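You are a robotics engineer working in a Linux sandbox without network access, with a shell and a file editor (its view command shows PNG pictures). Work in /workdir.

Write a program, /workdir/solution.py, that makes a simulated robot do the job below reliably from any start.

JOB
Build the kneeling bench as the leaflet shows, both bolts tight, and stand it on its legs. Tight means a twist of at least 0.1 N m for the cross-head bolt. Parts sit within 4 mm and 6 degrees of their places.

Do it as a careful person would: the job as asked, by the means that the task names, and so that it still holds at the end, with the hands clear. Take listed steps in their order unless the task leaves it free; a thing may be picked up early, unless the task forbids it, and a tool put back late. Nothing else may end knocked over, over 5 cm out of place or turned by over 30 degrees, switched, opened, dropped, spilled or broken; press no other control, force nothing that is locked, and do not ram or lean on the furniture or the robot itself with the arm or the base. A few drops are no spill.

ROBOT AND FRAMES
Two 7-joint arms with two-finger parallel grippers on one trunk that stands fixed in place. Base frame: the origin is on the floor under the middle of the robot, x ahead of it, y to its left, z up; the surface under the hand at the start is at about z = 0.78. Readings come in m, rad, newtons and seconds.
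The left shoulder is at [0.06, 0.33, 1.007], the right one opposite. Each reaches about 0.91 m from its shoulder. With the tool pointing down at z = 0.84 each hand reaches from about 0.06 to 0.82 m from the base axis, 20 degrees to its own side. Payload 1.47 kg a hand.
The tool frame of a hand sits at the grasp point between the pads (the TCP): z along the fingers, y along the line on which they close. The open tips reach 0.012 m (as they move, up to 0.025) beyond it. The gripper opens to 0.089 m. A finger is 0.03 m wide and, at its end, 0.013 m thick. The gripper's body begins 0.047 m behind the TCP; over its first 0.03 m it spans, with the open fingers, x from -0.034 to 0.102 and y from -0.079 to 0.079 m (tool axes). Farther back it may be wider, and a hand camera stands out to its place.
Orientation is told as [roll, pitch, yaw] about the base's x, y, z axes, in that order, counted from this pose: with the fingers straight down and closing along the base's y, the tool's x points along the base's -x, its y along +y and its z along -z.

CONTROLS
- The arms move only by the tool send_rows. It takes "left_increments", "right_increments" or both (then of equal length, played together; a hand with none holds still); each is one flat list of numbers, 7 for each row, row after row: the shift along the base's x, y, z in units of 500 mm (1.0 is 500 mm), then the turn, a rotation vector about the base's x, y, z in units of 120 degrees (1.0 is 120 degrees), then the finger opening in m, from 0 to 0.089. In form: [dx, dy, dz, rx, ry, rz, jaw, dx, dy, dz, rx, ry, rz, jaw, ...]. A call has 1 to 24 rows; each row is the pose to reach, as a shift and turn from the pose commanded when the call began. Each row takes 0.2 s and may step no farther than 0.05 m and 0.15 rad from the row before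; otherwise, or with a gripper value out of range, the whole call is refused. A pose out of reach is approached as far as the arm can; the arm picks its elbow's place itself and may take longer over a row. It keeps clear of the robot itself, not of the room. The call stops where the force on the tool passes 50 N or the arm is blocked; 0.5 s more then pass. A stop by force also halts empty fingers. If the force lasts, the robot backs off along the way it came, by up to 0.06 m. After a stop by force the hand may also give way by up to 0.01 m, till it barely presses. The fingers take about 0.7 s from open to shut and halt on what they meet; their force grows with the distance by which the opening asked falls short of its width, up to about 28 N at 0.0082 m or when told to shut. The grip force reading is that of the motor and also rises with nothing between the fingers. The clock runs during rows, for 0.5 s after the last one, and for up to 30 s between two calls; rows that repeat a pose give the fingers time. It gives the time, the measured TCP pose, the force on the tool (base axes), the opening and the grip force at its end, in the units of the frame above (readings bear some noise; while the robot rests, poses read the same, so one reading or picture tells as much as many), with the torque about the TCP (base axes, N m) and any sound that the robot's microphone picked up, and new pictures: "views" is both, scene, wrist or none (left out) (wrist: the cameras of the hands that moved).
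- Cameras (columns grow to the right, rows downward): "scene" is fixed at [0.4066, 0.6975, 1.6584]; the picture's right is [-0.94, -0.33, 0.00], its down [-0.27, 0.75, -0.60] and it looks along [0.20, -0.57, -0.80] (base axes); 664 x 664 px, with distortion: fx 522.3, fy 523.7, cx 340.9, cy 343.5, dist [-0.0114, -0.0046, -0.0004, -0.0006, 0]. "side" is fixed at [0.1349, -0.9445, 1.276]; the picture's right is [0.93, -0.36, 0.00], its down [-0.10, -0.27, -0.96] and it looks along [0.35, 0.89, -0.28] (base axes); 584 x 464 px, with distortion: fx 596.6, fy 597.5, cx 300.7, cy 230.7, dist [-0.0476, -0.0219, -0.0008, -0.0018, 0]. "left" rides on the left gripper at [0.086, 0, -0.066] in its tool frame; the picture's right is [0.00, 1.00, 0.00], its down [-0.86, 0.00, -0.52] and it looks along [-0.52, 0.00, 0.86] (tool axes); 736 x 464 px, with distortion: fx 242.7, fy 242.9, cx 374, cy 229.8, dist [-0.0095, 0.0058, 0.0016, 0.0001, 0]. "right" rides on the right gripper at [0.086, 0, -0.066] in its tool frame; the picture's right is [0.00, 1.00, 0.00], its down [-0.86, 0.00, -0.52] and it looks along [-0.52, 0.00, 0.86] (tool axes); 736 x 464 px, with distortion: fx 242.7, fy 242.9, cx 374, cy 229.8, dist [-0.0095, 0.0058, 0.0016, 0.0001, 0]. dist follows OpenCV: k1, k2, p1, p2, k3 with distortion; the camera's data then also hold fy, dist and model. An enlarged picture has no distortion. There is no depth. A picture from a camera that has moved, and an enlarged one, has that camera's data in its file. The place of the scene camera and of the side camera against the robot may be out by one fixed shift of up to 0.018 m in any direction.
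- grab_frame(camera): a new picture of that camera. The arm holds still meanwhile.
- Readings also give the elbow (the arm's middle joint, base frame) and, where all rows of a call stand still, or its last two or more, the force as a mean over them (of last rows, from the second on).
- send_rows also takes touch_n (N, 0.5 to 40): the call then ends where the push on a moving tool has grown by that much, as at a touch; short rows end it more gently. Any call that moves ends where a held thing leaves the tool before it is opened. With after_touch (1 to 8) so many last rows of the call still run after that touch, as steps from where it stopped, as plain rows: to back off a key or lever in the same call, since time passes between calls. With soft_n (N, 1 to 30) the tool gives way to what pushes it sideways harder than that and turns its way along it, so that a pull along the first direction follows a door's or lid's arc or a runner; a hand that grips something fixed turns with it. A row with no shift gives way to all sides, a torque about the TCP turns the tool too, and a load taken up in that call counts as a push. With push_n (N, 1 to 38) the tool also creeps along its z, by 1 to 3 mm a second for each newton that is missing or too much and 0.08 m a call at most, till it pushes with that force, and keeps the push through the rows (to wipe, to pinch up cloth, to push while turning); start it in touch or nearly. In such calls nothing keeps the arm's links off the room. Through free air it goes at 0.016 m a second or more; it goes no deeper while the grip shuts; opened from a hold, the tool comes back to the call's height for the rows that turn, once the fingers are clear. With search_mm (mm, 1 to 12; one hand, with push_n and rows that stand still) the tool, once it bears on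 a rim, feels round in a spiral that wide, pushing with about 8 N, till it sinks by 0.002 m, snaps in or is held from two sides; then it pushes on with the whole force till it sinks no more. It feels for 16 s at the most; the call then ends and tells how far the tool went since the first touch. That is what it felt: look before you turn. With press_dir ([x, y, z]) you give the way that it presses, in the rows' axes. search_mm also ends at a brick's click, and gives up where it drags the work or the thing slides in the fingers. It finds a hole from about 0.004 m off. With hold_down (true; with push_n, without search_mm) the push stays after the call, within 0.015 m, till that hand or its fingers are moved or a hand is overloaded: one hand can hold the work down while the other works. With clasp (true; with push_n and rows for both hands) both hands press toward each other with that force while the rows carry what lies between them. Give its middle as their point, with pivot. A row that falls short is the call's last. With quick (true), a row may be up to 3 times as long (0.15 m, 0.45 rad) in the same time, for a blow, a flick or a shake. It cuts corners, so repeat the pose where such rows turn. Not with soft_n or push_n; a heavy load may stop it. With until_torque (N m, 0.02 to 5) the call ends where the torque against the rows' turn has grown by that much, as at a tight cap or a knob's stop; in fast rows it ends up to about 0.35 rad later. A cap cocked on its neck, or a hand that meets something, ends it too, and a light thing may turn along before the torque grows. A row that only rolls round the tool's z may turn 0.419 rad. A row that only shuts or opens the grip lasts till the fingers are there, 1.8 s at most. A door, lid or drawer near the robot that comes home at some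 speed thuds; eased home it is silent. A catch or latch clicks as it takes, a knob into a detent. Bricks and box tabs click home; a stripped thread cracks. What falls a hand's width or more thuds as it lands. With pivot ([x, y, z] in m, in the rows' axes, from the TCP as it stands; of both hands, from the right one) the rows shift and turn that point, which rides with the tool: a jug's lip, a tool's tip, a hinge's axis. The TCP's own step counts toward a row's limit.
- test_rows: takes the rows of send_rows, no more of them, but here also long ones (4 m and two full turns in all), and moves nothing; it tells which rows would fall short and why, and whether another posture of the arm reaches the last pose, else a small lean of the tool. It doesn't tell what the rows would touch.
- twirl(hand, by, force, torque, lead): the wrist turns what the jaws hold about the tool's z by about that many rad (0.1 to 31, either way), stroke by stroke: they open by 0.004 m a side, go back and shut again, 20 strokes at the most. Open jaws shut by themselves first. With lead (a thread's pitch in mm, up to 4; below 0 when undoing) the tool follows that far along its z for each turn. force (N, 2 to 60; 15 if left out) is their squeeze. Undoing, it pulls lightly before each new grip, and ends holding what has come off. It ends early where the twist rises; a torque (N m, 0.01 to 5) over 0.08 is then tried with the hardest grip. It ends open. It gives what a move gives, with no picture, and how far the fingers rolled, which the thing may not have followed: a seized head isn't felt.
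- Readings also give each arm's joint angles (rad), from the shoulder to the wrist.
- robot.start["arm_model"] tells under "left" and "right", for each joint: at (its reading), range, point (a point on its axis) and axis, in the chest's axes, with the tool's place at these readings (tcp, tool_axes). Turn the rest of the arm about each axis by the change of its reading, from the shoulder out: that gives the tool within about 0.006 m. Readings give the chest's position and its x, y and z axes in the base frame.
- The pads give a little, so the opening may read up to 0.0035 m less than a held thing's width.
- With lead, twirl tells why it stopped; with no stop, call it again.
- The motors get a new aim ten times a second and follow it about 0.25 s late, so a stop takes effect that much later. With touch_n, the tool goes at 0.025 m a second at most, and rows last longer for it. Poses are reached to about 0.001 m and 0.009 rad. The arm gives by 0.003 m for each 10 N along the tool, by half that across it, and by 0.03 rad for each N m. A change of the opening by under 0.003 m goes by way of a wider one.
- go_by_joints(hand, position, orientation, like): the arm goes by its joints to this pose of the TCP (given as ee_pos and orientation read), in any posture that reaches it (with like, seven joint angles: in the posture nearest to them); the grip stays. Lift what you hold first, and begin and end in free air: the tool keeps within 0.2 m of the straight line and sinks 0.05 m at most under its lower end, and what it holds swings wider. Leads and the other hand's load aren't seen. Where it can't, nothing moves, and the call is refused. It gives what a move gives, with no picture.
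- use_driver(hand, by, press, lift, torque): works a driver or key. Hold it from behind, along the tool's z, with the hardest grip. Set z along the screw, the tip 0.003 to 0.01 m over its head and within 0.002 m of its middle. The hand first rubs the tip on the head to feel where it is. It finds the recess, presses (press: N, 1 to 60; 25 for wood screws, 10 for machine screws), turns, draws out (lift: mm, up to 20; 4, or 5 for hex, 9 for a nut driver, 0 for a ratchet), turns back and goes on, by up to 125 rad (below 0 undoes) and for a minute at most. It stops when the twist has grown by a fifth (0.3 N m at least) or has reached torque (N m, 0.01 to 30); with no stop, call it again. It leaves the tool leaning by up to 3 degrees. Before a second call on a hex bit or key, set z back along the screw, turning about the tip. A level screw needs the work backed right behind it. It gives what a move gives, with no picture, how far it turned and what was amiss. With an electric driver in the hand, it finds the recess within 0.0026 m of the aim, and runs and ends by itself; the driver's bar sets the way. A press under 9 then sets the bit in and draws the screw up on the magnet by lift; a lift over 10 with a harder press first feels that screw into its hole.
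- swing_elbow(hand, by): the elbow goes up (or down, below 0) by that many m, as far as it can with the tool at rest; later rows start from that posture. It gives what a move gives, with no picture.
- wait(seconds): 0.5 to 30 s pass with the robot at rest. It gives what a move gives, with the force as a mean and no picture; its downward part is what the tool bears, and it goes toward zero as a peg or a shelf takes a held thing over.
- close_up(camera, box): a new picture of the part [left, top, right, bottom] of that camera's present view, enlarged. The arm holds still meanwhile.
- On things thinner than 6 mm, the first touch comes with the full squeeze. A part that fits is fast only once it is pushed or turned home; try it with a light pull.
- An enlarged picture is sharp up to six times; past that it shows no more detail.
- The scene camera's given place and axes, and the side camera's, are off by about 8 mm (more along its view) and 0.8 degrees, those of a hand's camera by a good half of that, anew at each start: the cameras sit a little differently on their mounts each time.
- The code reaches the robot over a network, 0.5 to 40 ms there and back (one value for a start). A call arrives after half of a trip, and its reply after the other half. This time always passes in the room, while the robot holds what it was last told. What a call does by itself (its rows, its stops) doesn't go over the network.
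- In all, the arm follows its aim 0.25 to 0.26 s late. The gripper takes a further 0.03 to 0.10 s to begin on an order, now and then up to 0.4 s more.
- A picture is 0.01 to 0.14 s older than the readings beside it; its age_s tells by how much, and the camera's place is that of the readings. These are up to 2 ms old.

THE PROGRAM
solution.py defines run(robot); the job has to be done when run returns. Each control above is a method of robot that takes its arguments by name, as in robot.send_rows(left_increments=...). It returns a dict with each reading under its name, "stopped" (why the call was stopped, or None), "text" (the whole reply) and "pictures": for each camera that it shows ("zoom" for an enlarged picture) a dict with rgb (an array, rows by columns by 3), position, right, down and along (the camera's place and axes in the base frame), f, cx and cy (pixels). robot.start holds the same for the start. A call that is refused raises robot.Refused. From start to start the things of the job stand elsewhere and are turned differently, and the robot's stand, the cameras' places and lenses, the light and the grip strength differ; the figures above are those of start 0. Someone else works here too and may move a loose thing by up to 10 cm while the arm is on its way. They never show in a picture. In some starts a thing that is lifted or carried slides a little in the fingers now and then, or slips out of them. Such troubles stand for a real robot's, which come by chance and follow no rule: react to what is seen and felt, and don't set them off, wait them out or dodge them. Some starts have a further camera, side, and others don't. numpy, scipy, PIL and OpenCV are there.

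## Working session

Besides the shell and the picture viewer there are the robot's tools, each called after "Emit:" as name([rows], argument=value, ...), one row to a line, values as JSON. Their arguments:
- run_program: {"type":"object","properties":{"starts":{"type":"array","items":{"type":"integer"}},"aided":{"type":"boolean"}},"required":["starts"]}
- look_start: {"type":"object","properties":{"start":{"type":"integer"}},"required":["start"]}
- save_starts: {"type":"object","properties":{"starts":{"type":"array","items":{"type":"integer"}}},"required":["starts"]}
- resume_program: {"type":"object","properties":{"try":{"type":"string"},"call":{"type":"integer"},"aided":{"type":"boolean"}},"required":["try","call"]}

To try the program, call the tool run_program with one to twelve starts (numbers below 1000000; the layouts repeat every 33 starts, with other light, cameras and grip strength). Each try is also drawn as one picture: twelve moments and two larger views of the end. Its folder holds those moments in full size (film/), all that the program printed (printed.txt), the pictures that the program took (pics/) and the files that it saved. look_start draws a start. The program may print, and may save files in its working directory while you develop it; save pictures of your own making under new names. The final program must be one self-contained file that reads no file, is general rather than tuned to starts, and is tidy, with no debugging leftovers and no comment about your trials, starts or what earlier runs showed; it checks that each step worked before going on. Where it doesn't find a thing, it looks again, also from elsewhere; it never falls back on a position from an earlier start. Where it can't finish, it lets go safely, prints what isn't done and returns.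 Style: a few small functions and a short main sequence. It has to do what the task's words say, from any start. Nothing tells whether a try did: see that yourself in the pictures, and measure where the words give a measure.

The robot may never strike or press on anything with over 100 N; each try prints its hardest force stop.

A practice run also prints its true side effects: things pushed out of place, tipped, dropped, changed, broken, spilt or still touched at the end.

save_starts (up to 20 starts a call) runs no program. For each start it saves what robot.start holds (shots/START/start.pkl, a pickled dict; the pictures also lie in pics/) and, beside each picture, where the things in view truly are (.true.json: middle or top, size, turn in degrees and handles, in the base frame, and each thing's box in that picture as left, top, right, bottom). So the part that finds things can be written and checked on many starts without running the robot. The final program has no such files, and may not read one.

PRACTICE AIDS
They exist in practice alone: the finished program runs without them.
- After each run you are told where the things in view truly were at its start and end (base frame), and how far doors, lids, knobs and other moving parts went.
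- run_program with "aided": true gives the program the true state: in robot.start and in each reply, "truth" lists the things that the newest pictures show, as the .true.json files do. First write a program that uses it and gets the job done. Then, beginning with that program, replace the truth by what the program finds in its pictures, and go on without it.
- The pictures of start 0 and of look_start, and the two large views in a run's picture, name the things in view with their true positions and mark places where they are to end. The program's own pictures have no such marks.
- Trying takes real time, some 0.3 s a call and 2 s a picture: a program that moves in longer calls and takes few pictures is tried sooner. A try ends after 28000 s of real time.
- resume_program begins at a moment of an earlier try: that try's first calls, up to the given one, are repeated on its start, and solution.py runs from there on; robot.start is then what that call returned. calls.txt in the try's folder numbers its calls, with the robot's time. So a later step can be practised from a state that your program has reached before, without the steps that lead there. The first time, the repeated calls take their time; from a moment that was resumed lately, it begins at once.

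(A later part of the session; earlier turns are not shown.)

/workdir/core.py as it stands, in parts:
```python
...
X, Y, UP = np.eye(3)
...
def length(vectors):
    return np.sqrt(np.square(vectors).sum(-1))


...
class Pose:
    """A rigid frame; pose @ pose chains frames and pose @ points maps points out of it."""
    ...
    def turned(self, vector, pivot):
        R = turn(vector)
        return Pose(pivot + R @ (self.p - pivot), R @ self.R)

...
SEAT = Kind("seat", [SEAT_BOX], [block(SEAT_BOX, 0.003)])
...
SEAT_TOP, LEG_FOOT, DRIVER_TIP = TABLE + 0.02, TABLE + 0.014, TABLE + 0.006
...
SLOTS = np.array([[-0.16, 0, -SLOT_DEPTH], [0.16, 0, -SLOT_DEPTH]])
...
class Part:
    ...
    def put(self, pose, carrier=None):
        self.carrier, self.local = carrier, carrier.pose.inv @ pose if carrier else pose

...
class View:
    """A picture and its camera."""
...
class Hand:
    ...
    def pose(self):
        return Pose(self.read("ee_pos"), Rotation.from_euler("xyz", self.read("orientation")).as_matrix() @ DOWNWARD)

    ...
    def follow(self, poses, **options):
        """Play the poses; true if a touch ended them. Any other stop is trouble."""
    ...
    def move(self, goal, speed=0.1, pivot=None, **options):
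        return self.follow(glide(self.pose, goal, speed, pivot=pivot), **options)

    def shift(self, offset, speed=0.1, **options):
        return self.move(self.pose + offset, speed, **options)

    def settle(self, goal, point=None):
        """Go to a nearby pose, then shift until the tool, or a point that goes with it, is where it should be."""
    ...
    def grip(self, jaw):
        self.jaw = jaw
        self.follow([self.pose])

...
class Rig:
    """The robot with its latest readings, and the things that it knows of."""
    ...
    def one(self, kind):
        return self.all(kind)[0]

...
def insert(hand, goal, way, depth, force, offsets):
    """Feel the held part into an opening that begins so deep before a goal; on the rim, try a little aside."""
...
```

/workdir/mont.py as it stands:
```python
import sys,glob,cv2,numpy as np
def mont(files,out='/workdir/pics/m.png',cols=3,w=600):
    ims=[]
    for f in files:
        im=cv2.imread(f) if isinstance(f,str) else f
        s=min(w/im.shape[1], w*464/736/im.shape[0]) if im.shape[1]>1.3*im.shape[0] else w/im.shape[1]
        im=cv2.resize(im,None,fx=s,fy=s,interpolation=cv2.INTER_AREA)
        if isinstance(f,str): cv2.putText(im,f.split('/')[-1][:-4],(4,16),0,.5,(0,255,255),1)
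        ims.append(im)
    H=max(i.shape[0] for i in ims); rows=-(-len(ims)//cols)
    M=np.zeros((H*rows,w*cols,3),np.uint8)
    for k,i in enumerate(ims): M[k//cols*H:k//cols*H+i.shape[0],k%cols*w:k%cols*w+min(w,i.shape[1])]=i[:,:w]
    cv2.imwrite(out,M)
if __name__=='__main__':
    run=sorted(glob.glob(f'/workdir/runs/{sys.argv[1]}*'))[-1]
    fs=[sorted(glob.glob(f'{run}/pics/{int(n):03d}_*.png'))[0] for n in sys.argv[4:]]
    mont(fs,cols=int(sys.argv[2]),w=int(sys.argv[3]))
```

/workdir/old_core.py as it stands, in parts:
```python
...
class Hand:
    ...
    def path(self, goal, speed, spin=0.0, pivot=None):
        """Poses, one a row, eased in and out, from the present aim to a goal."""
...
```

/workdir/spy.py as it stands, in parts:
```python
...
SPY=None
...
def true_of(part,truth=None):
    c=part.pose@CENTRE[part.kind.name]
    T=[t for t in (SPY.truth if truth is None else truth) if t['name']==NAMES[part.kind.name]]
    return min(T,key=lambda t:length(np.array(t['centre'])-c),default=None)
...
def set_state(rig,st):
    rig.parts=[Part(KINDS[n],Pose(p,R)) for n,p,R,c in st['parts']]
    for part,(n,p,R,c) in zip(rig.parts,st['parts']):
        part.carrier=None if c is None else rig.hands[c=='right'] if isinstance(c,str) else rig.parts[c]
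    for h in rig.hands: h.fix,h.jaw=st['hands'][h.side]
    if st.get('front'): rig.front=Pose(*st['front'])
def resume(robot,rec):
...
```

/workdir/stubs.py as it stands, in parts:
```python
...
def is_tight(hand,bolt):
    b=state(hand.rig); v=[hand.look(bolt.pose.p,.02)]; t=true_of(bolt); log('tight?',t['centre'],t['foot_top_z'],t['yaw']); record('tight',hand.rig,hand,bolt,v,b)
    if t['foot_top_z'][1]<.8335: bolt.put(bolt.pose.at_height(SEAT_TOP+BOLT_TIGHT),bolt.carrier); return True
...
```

Emit:
resume_program(try="028_start11", call=60, aided=true)

```text
start 11: the program ran to its end; ended at 131 s after 36 calls; force stops 0; side effects: kb leg0 is still touched; picture: runs/030_start11/film.png
truly, at the start (base frame, m): bench seat middle [0.375, 0.165, 0.79], turned -94.0 degrees; bench leg middle [0.607, 0.24, 0.881], turned -67.0 degrees; bench leg middle [0.635, 0.175, 0.881], turned 113.0 degrees; locking bar middle [0.572, 0.435, 0.789], turned 2.0 degrees; cross-head bolt middle [0.492, 0.118, 0.799], turned -91.0 degrees; cross-head bolt middle [0.627, 0.342, 0.799], turned 37.0 degrees; electric cross screwdriver middle [0.341, 0.514, 0.939], turned 2.0 degrees; cross screwdriver middle [0.424, 0.519, 0.881], turned 2.0 degrees; way bar (green end pushed in: it drives in; red: o middle [0.341, 0.51, 0.888], slid to 0.005 (shut -0.005, open 0.005); electric cross screwdriver shaft middle [0.341, 0.515, 0.835], turned to 0.0 degrees (shut 0.0, open 360.0); tool block middle [0.383, 0.517, 0.815], turned 2.0 degrees; leg holder middle [0.631, 0.184, 0.795], turned -67.0 degrees; flaxseed eye pillow middle [0.576, -0.275, 0.792]
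truly, at the end (base frame, m): bench seat middle [0.375, 0.165, 0.79], turned -94.0 degrees; bench leg middle [0.386, 0.324, 0.886], turned -94.0 degrees; bench leg middle [0.635, 0.175, 0.881], turned 113.0 degrees; locking bar middle [0.572, 0.435, 0.789], turned 2.0 degrees; cross-head bolt middle [0.492, 0.118, 0.799], turned -91.0 degrees; cross-head bolt middle [0.627, 0.342, 0.799], turned 37.0 degrees; electric cross screwdriver middle [0.341, 0.514, 0.939], turned 2.0 degrees; way bar (green end pushed in: it drives in; red: o middle [0.341, 0.51, 0.888], slid to 0.005 (shut -0.005, open 0.005); cross screwdriver middle [0.424, 0.519, 0.881], turned 2.0 degrees; electric cross screwdriver shaft middle [0.341, 0.515, 0.835], turned to 0.0 degrees (shut 0.0, open 360.0); tool block middle [0.383, 0.517, 0.815], turned 2.0 degrees; leg holder middle [0.631, 0.184, 0.795], turned -67.0 degrees; left prop table drawer middle [0.622, 0.388, 0.663], slid to 0.0 (shut 0.0, open 0.705)
truly, parts that move: way bar (green end pushed in: it drives in; red: o slides from -5 (shut) to 5 (open) mm: 5 at the start, 5 to 5 on the way, 5 at the end; electric cross screwdriver shaft turns from 0 (shut) to 360 (open) degrees: 0 at the start, 0 to 0 on the way, 0 at the end; left prop table drawer slides from 0 (shut) to 705 (open) mm: 0 at the start, 0 to 0 on the way, 0 at the end
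start [-0.8  0.5 31.6  2.  -2.   3.5]
0.002 [-0.9  0.3 31.7  2.  -2.   3.5]
0.004 [-0.1  0.  31.4  2.  -1.  12.5]
0.006 [-0.5 -0.  31.9  2.  -1.  12.5]
0.008 [-0.2  0.1 31.4  2.  -2.  20.5]
-0.008 [-0.2  0.2 31.7  2.  -2.  20.5]
-0.006 [-0.4  0.4 32.2  2.  -2.  12.5]
-0.004 [-0.4  0.4 31.7  2.  -2.   3.5]
0.02 [-0.3  0.9 32.5  4.  -1.9 26.5]
-0.017 [-0.4  0.7 32.   3.  -1.   8.5]
0.03 [-0.7  0.6 31.7  4.  -1.9 40.5]
-0.033 [-1.  -0.3 32.5  5.  -2.   8.5]
0.03 [-0.6  0.8 31.7  5.  -1.9 36.5]
-0.028 [-0.7  0.9 32.2  6.  -2.   8.5]
back [-0.6  1.  19.5  5.  -2.   3.5]
back [ 0.1  0.1 19.7 -2.  -3.   5.6]
back [-1.1 -0.4 21.  -3.   9.   5.5]
back [-0.4 -0.9 20.5 -4.  -0.   3.5]
back [ 0.   0.2 19.9  2.   4.   5.6]
back [-1.1  0.3 20.1  2.   3.   5.6]
[-0.3  0.2 14.8 -3.  -3.  -2.4]
touch [-0.2 -0.  10.5 -3.  -3.  -2.4]
```

```bash
cd /workdir; python - <<'E'
import glob,mont
mont.mont([f'runs/030_start11/{n}.png' for n in('a0','a1','b0','b1')],cols=2,w=700)
E
```

```text
(no output)
```

View /workdir/pics/m.png

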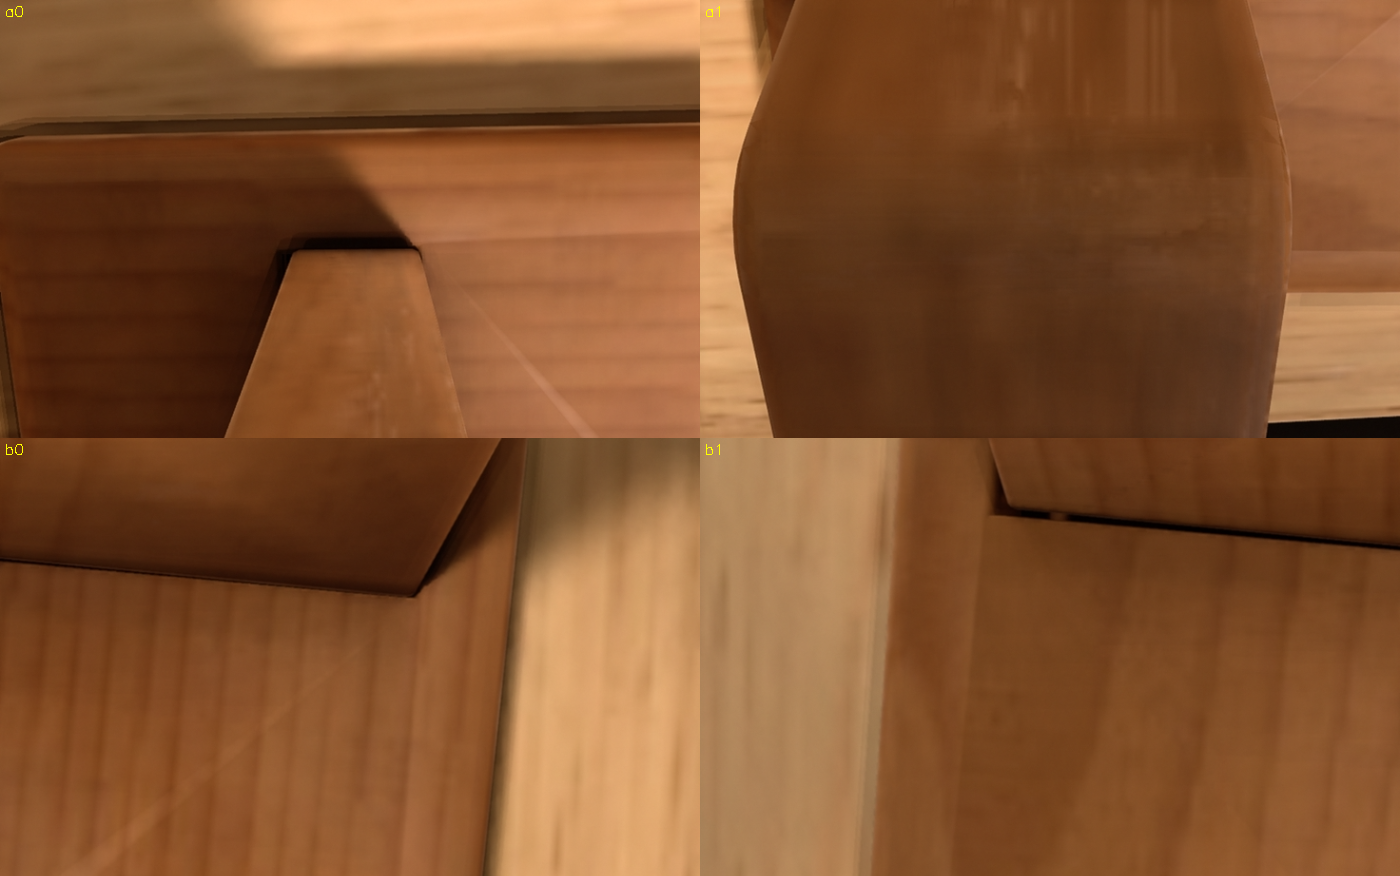

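```bash
cd /workdir; cat > solution.py <<'E'
import sys; sys.path.insert(0,"/workdir")
import spy,core
from spy import *
def run(robot):
    rig=resume(robot,'028_start11/rec/008'); h=rig.hands[0]; seat=rig.one(SEAT); leg=h.held
    slot=min(SLOTS,key=lambda s:length(seat.pose@s-leg.pose.p)); goal=seat.pose@Pose(slot)
    for V,yaw,dy,end in ((1,0,0,-1),(1,.015,0,-1),(1,-.015,0,-1),(2,0,0,-1),(2,.015,0,-1),(2,-.015,0,1),(1,0,.0012,-1),(1,0,-.0012,-1),(2,0,.0012,-1),(2,0,-.0012,-1),(1,0,.0025,-1),(2,0,.0025,-1)):
        corner=np.array([0,end*.065,0]); out=[]
        depth=lambda: round(1000*(SEAT_TOP-(leg.pose@corner)[2]),1)
        for dx in (0,.0006,-.0006,0,.0012,-.0012,.0006,-.0006,.0018,-.0018):
            g=goal+(dx*goal.x+dy*goal.y); g=g.turned(UP*yaw,g@corner); t=g.turned(-end*g.x*.06,g@corner)
            b=t+UP*.015
            h.settle(b@leg.local.inv,b@corner)
            x=((goal.inv@leg.pose)@corner-corner)*1000
            touch=h.shift(-UP*(.0075-depth()/1000),.015,touch_n=3.5); out.append((x[:2].round(1).tolist(),depth(),touch))
            if depth()>4.5: break
            h.shift(UP*(depth()/1000+.003))
        if V==2:
            c=leg.pose@corner; touch=h.move(leg.pose.turned(end*g.x*.06,c)@leg.local.inv,.02,pivot=c,touch_n=3.5); out.append((touch,round(1000*((leg.pose@(-corner))[2]-SEAT_TOP),1)))
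        h.grip(.025); h.follow([h.pose]); spy.SPY.grab_frame(camera='left'); t=true_of(leg); s=true_of(seat)
        print(V,yaw,dy,end,str(out).replace('np.float64','').replace('False','F').replace('True','T'),t['foot_top_z'],t['tilt'],s['centre'][:2])
        h.grip(0); leg.put(goal if t['tilt']<1 else goal.turned(-end*g.x*np.radians(t['tilt']),goal@corner),h); h.shift(UP*.02,.05)
E
```

```text
(no output)
```

Emit:
resume_program(try="028_start11", call=60, aided=true)

```text
start 11: the program crashed; ended at 279 s after 197 calls; force stops 0; side effects: none; picture: runs/031_start11/film.png
truly, at the start (base frame, m): bench seat middle [0.375, 0.165, 0.79], turned -94.0 degrees; bench leg middle [0.607, 0.24, 0.881], turned -67.0 degrees; bench leg middle [0.635, 0.175, 0.881], turned 113.0 degrees; locking bar middle [0.572, 0.435, 0.789], turned 2.0 degrees; cross-head bolt middle [0.492, 0.118, 0.799], turned -91.0 degrees; cross-head bolt middle [0.627, 0.342, 0.799], turned 37.0 degrees; electric cross screwdriver middle [0.341, 0.514, 0.939], turned 2.0 degrees; cross screwdriver middle [0.424, 0.519, 0.881], turned 2.0 degrees; way bar (green end pushed in: it drives in; red: o middle [0.341, 0.51, 0.888], slid to 0.005 (shut -0.005, open 0.005); electric cross screwdriver shaft middle [0.341, 0.515, 0.835], turned to 0.0 degrees (shut 0.0, open 360.0); tool block middle [0.383, 0.517, 0.815], turned 2.0 degrees; leg holder middle [0.631, 0.184, 0.795], turned -67.0 degrees; flaxseed eye pillow middle [0.576, -0.275, 0.792]
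truly, at the end (base frame, m): bench seat middle [0.375, 0.165, 0.79], turned -94.0 degrees; bench leg middle [0.581, 0.385, 0.801], turned -88.0 degrees; bench leg middle [0.635, 0.175, 0.881], turned 113.0 degrees; locking bar middle [0.572, 0.435, 0.789], turned 2.0 degrees; cross-head bolt middle [0.492, 0.118, 0.799], turned -91.0 degrees; way bar (green end pushed in: it drives in; red: o middle [0.341, 0.51, 0.888], slid to 0.005 (shut -0.005, open 0.005); electric cross screwdriver middle [0.341, 0.514, 0.939], turned 2.0 degrees; electric cross screwdriver shaft middle [0.341, 0.515, 0.835], turned to 0.0 degrees (shut 0.0, open 360.0); cross screwdriver middle [0.424, 0.519, 0.881], turned 2.0 degrees; tool block middle [0.383, 0.517, 0.815], turned 2.0 degrees; leg holder middle [0.631, 0.184, 0.795], turned -67.0 degrees; left prop table drawer middle [0.622, 0.388, 0.663], slid to 0.0 (shut 0.0, open 0.705)
truly, parts that move: way bar (green end pushed in: it drives in; red: o slides from -5 (shut) to 5 (open) mm: 5 at the start, 5 to 5 on the way, 5 at the end; electric cross screwdriver shaft turns from 0 (shut) to 360 (open) degrees: 0 at the start, 0 to 0 on the way, 0 at the end; left prop table drawer slides from 0 (shut) to 705 (open) mm: 0 at the start, 0 to 0 on the way, 0 at the end
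1 0 0 -1 [([0.4, 0.0], (1.1), T), ([0.3, -0.5], (0.8), T), ([-0.7, -0.6], (1.1), T), ([-0.4, 0.1], (1.5), T), ([1.5, 0.2], (1.2), T), ([-1.2, 0.8], (1.8), T), ([0.8, -0.6], (0.9), T), ([-0.5, 0.5], (1.3), T), ([2.7, -0.1], (0.4), T), ([-1.6, 0.1], (0.9), T)] [0.788, 0.962] 0 [0.375, 0.165]
1 0.015 0 -1 [([0.1, -0.5], (1.2), T), ([0.9, -0.9], (0.7), T), ([-1.3, -0.3], (1.4), T), ([-0.0, 0.2], (1.5), T), ([1.0, -0.4], (1.8), T), ([-1.6, 0.3], (0.2), T), ([1.0, -0.1], (1.7), T), ([-0.4, 0.1], (1.6), T), ([2.2, -0.5], (1.5), T), ([-1.6, -0.3], (-0.0), T)] [0.8, 0.974] 1 [0.375, 0.165]
1 -0.015 0 -1 [([1.0, 0.5], (6.9), F)] [0.788, 0.962] 0 [0.375, 0.165]
2 0 0 -1 [([-0.6, -0.2], (8.1), F), (F, (-7.8))] [0.788, 0.962] 0 [0.375, 0.165]
2 0.015 0 -1 [([-0.4, -0.1], (7.9), F), (T, (-3.6))] [0.788, 0.962] 0 [0.375, 0.165]
2 -0.015 0 1 [([0.3, -0.0], (8.3), F), (T, (-0.9))] [0.788, 0.974] 6 [0.375, 0.165]
1 0 0.0012 -1 [([-0.8, 1.7], (-1.7), T), ([0.2, 1.2], (-1.7), T), ([-0.8, 1.1], (-1.6), T), ([-0.0, 1.4], (-1.8), T), ([1.2, 0.8], (-1.6), T), ([-1.7, 1.9], (-1.2), T), ([0.4, 0.9], (-1.4), T), ([-0.8, 1.0], (-1.3), T), ([2.3, 1.6], (-1.2), T), ([-1.0, 1.3], (-1.2), T)] [0.8, 0.974] 0 [0.375, 0.165]
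1 0 -0.0012 -1 [([-0.9, -0.3], (-2.7), T), ([1.1, -1.0], (-2.6), T), ([-0.0, -1.1], (-2.4), T), ([0.0, -0.9], (-2.3), T), ([0.7, -1.2], (-2.7), T), ([-0.8, -1.1], (-2.5), T), ([0.4, -0.7], (-2.7), T), ([-0.9, -1.1], (-2.4), T), ([2.3, -1.9], (-3.2), T), ([-1.8, -0.8], (-2.2), T)] [0.78, 0.823] 89 [0.375, 0.165]
Traceback (most recent call last):
  File "solution.py", line 13, in run
    h.settle(b@leg.local.inv,b@corner)
    ~~~~~~~~^^^^^^^^^^^^^^^^^^^^^^^^^^
  File "/workdir/core.py", line 360, in settle
    self.move(goal, 0.06)
    ~~~~~~~~~^^^^^^^^^^^^
  File "/workdir/core.py", line 351, in move
    return self.follow(glide(self.pose, goal, speed, pivot=pivot), **options)
           ~~~~~~~~~~~^^^^^^^^^^^^^^^^^^^^^^^^^^^^^^^^^^^^^^^^^^^^^^^^^^^^^^^
  File "/workdir/core.py", line 344, in follow
    raise Trouble(f"the {self.side} arm stopped: {stopped or 'out of reach'}")
core.Trouble: the left arm stopped: out of reach
```

```bash
cd /workdir; cat > recs.py <<'E'
"""offline access to recorded views"""
import glob,pickle,cv2,numpy as np,core
from core import *
import spy
def unpack(d):
    v=View.__new__(View); v.__dict__.update(d); v.rgb=cv2.imdecode(d['rgb'],1); v.mounted=Pose(*d['mounted']); v.camera=Pose(*d['camera']); return v
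class Still:
    def __init__(s): s.start=pickle.load(open('/workdir/shots/0/start.pkl','rb'))
_still=Still()
def load(f,after=False):
    r=pickle.load(open(f,'rb')); rig=Rig(_still); st=r['after' if after else 'state']; rig.reading=st['reading']; spy.set_state(rig,st)
    r['views']=[unpack(v) for v in r['views']]; r['rig']=rig; r['hand']=r['side'] and rig.hands[r['side']=='right']; r['part']=r['part'] and rig.parts[r['part']]; r['file']=f
    return r
def files(pat,runs='02[78]'): return sorted(glob.glob(f'/workdir/runs/{runs}*/rec/*{pat}*'))
E
python - <<'E'
from recs import *
import mont
ims=[]
for f in files('survey')[:12:4]:
    r=load(f); vs=r['views']
    for v in (vs[0],vs[3],vs[8]):
        ims.append(v.rgb[...,::-1].copy())
mont.mont(ims,cols=3,w=660)
E
```

```text
(no output)
```

View /workdir/pics/m.png

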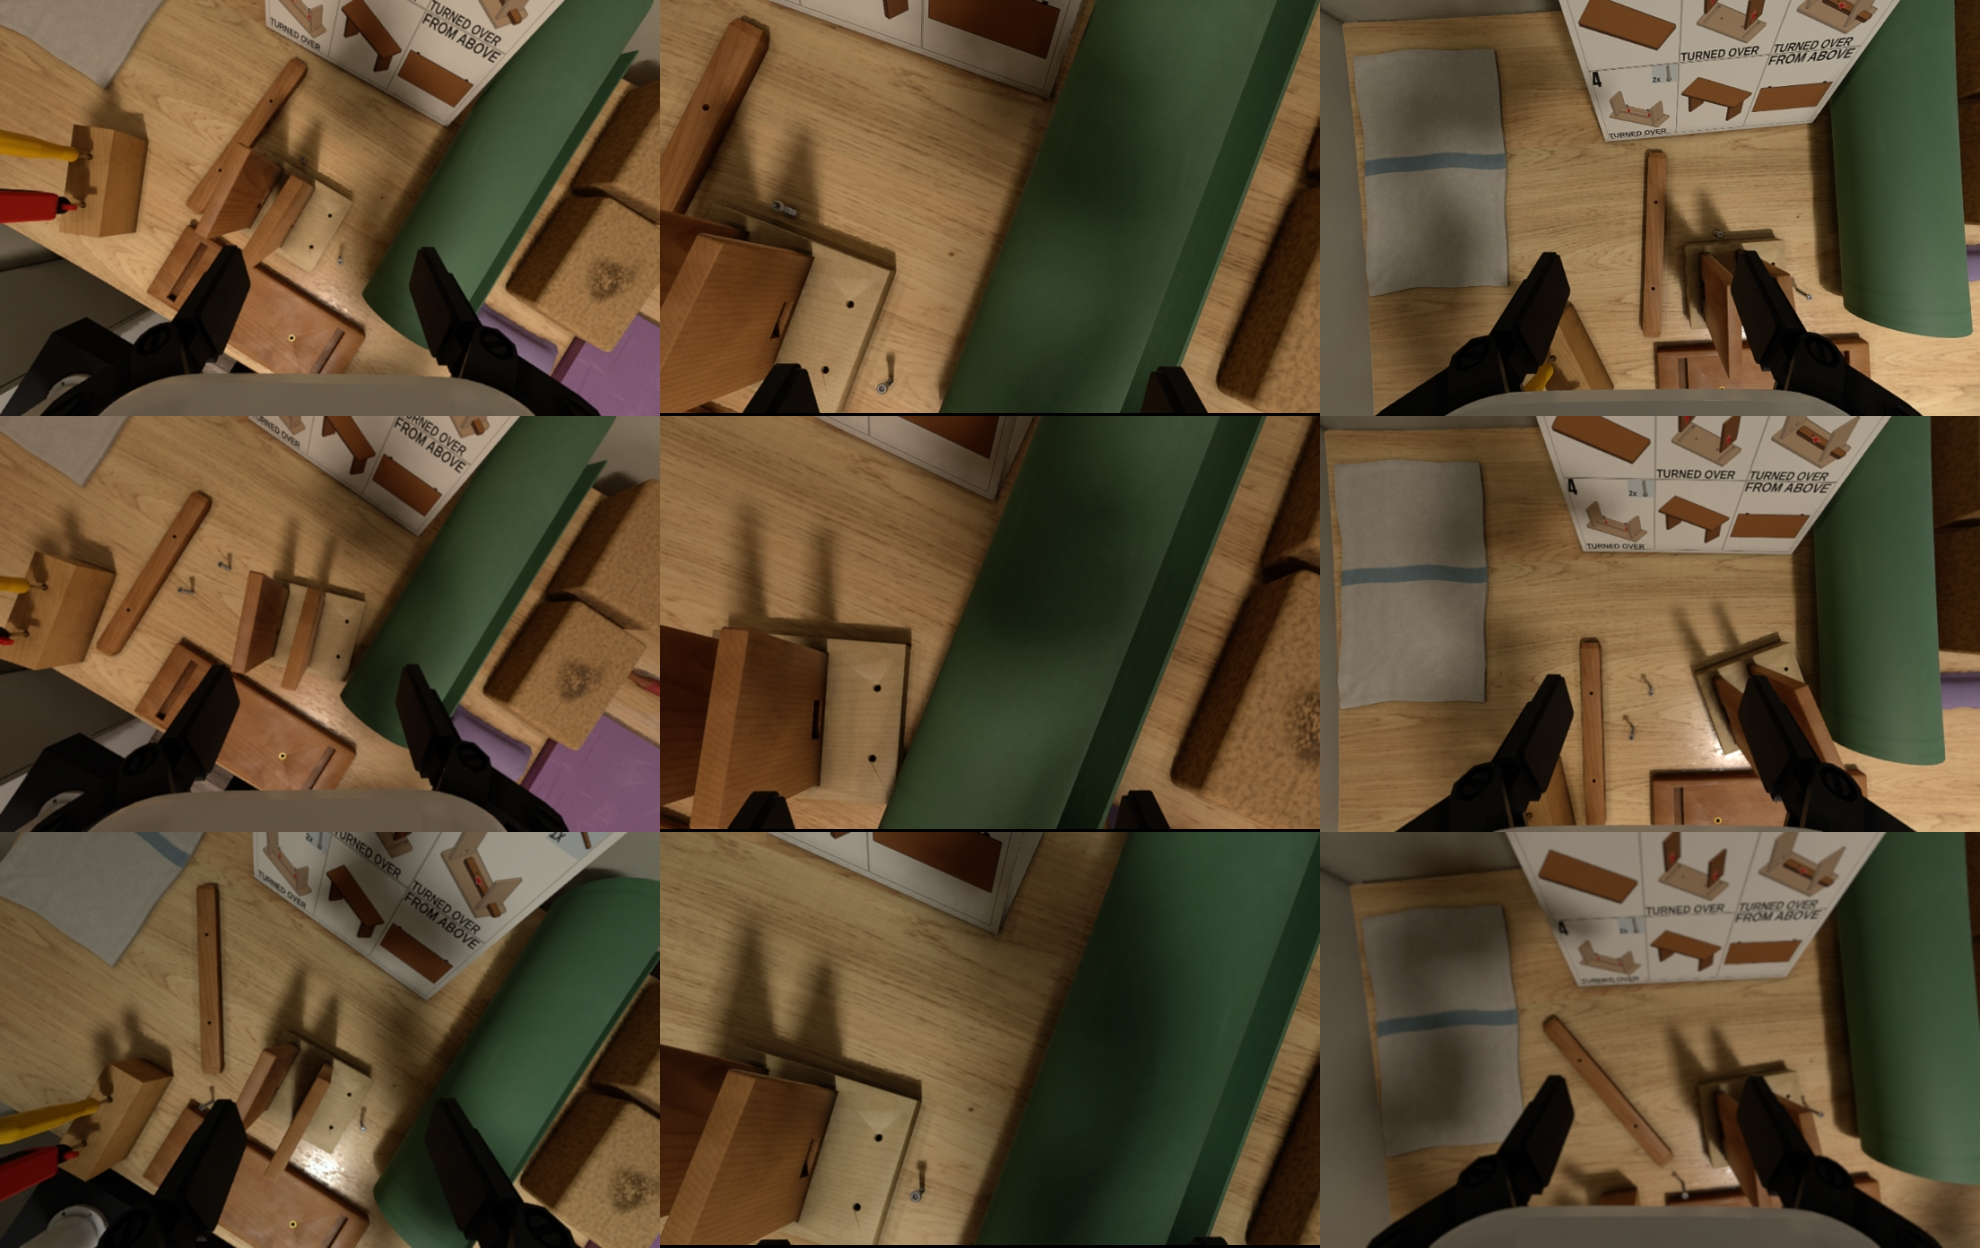

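```bash
cd /workdir; python - <<'E'
from recs import *
import mont
ims=[]
fs=files('survey')
for f,k in ((fs[0],0),(fs[8],0),(fs[5],7)):
    v=load(f)['views'][k]
    L=np.log(cv2.GaussianBlur(v.rgb.astype(np.float32),(0,0),.7)+4)
    a=L[...,0]-L[...,1]; b=L[...,1]-L[...,2]
    cm=lambda x,lo,hi: cv2.applyColorMap(np.clip((x-lo)/(hi-lo)*255,0,255).astype(np.uint8),cv2.COLORMAP_TURBO)
    ims+=[cm(a,0,1),cm(a-.45*b,-.2,.5),cm(a+b,0,1.5)]
mont.mont(ims,cols=3,w=660)
E
```

```text
(no output)
```

View /workdir/pics/m.png

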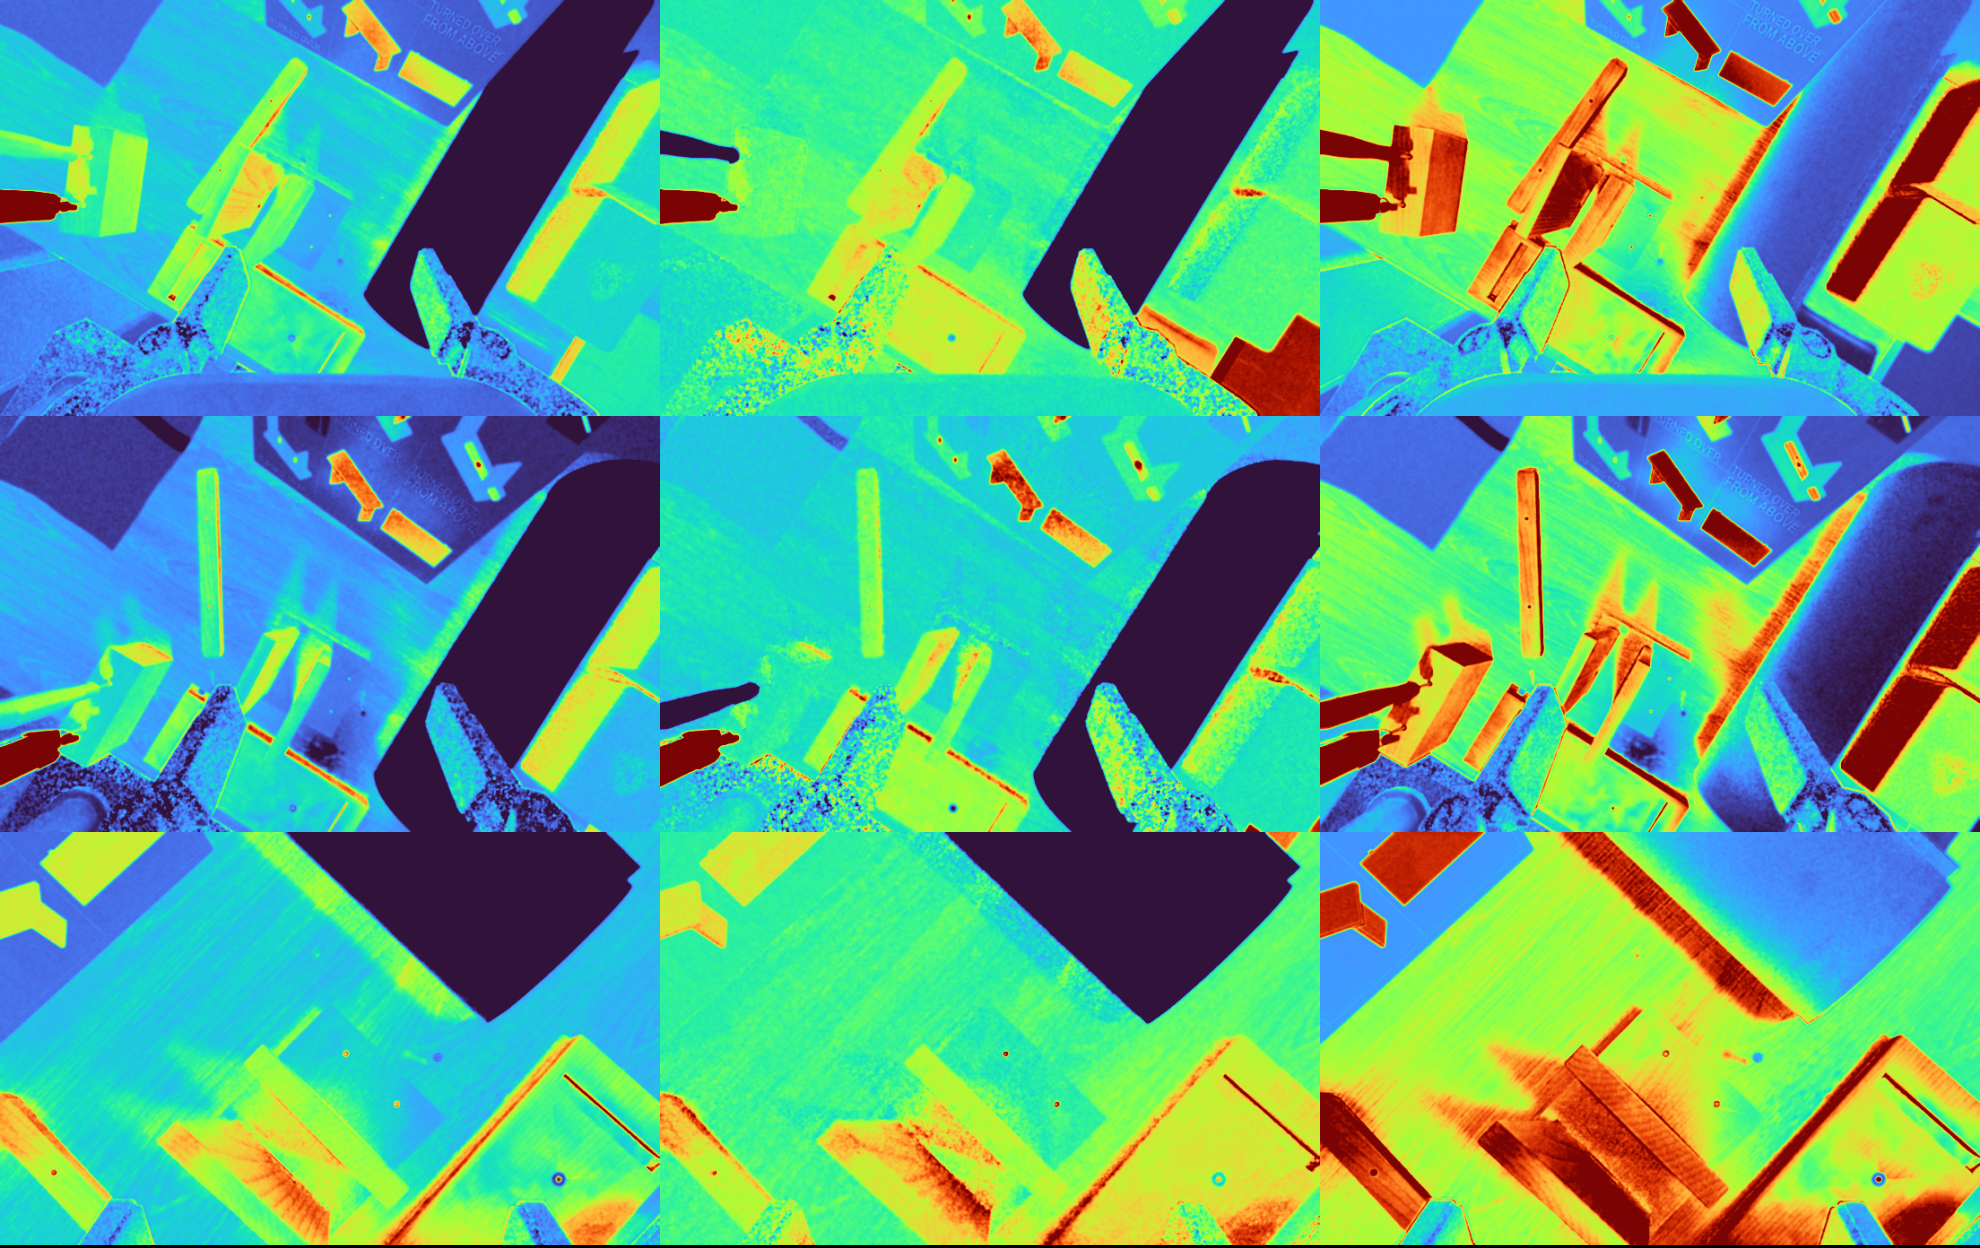

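```bash
cd /workdir; python - <<'E'
from recs import *
import mont
ims=[]
R='027_start6'
for pat,i,ks in (('sight_driver',0,(0,)),('held_driver',1,(0,1)),('tight',0,(0,)),('sight_bolt',0,(1,)),('held_bolt',1,(1,)),('confirm_bolt',0,(1,)),('held_bar',3,(0,)),('bar_bar',0,(0,)),('held_leg',1,(0,)),('sight_leg',0,(0,)),('bench',1,(0,))):
    r=load(files(pat,R)[i])
    for k in ks: ims.append(r['views'][k].rgb[...,::-1].copy())
mont.mont(ims,cols=3,w=660)
E
```

```text
(no output)
```

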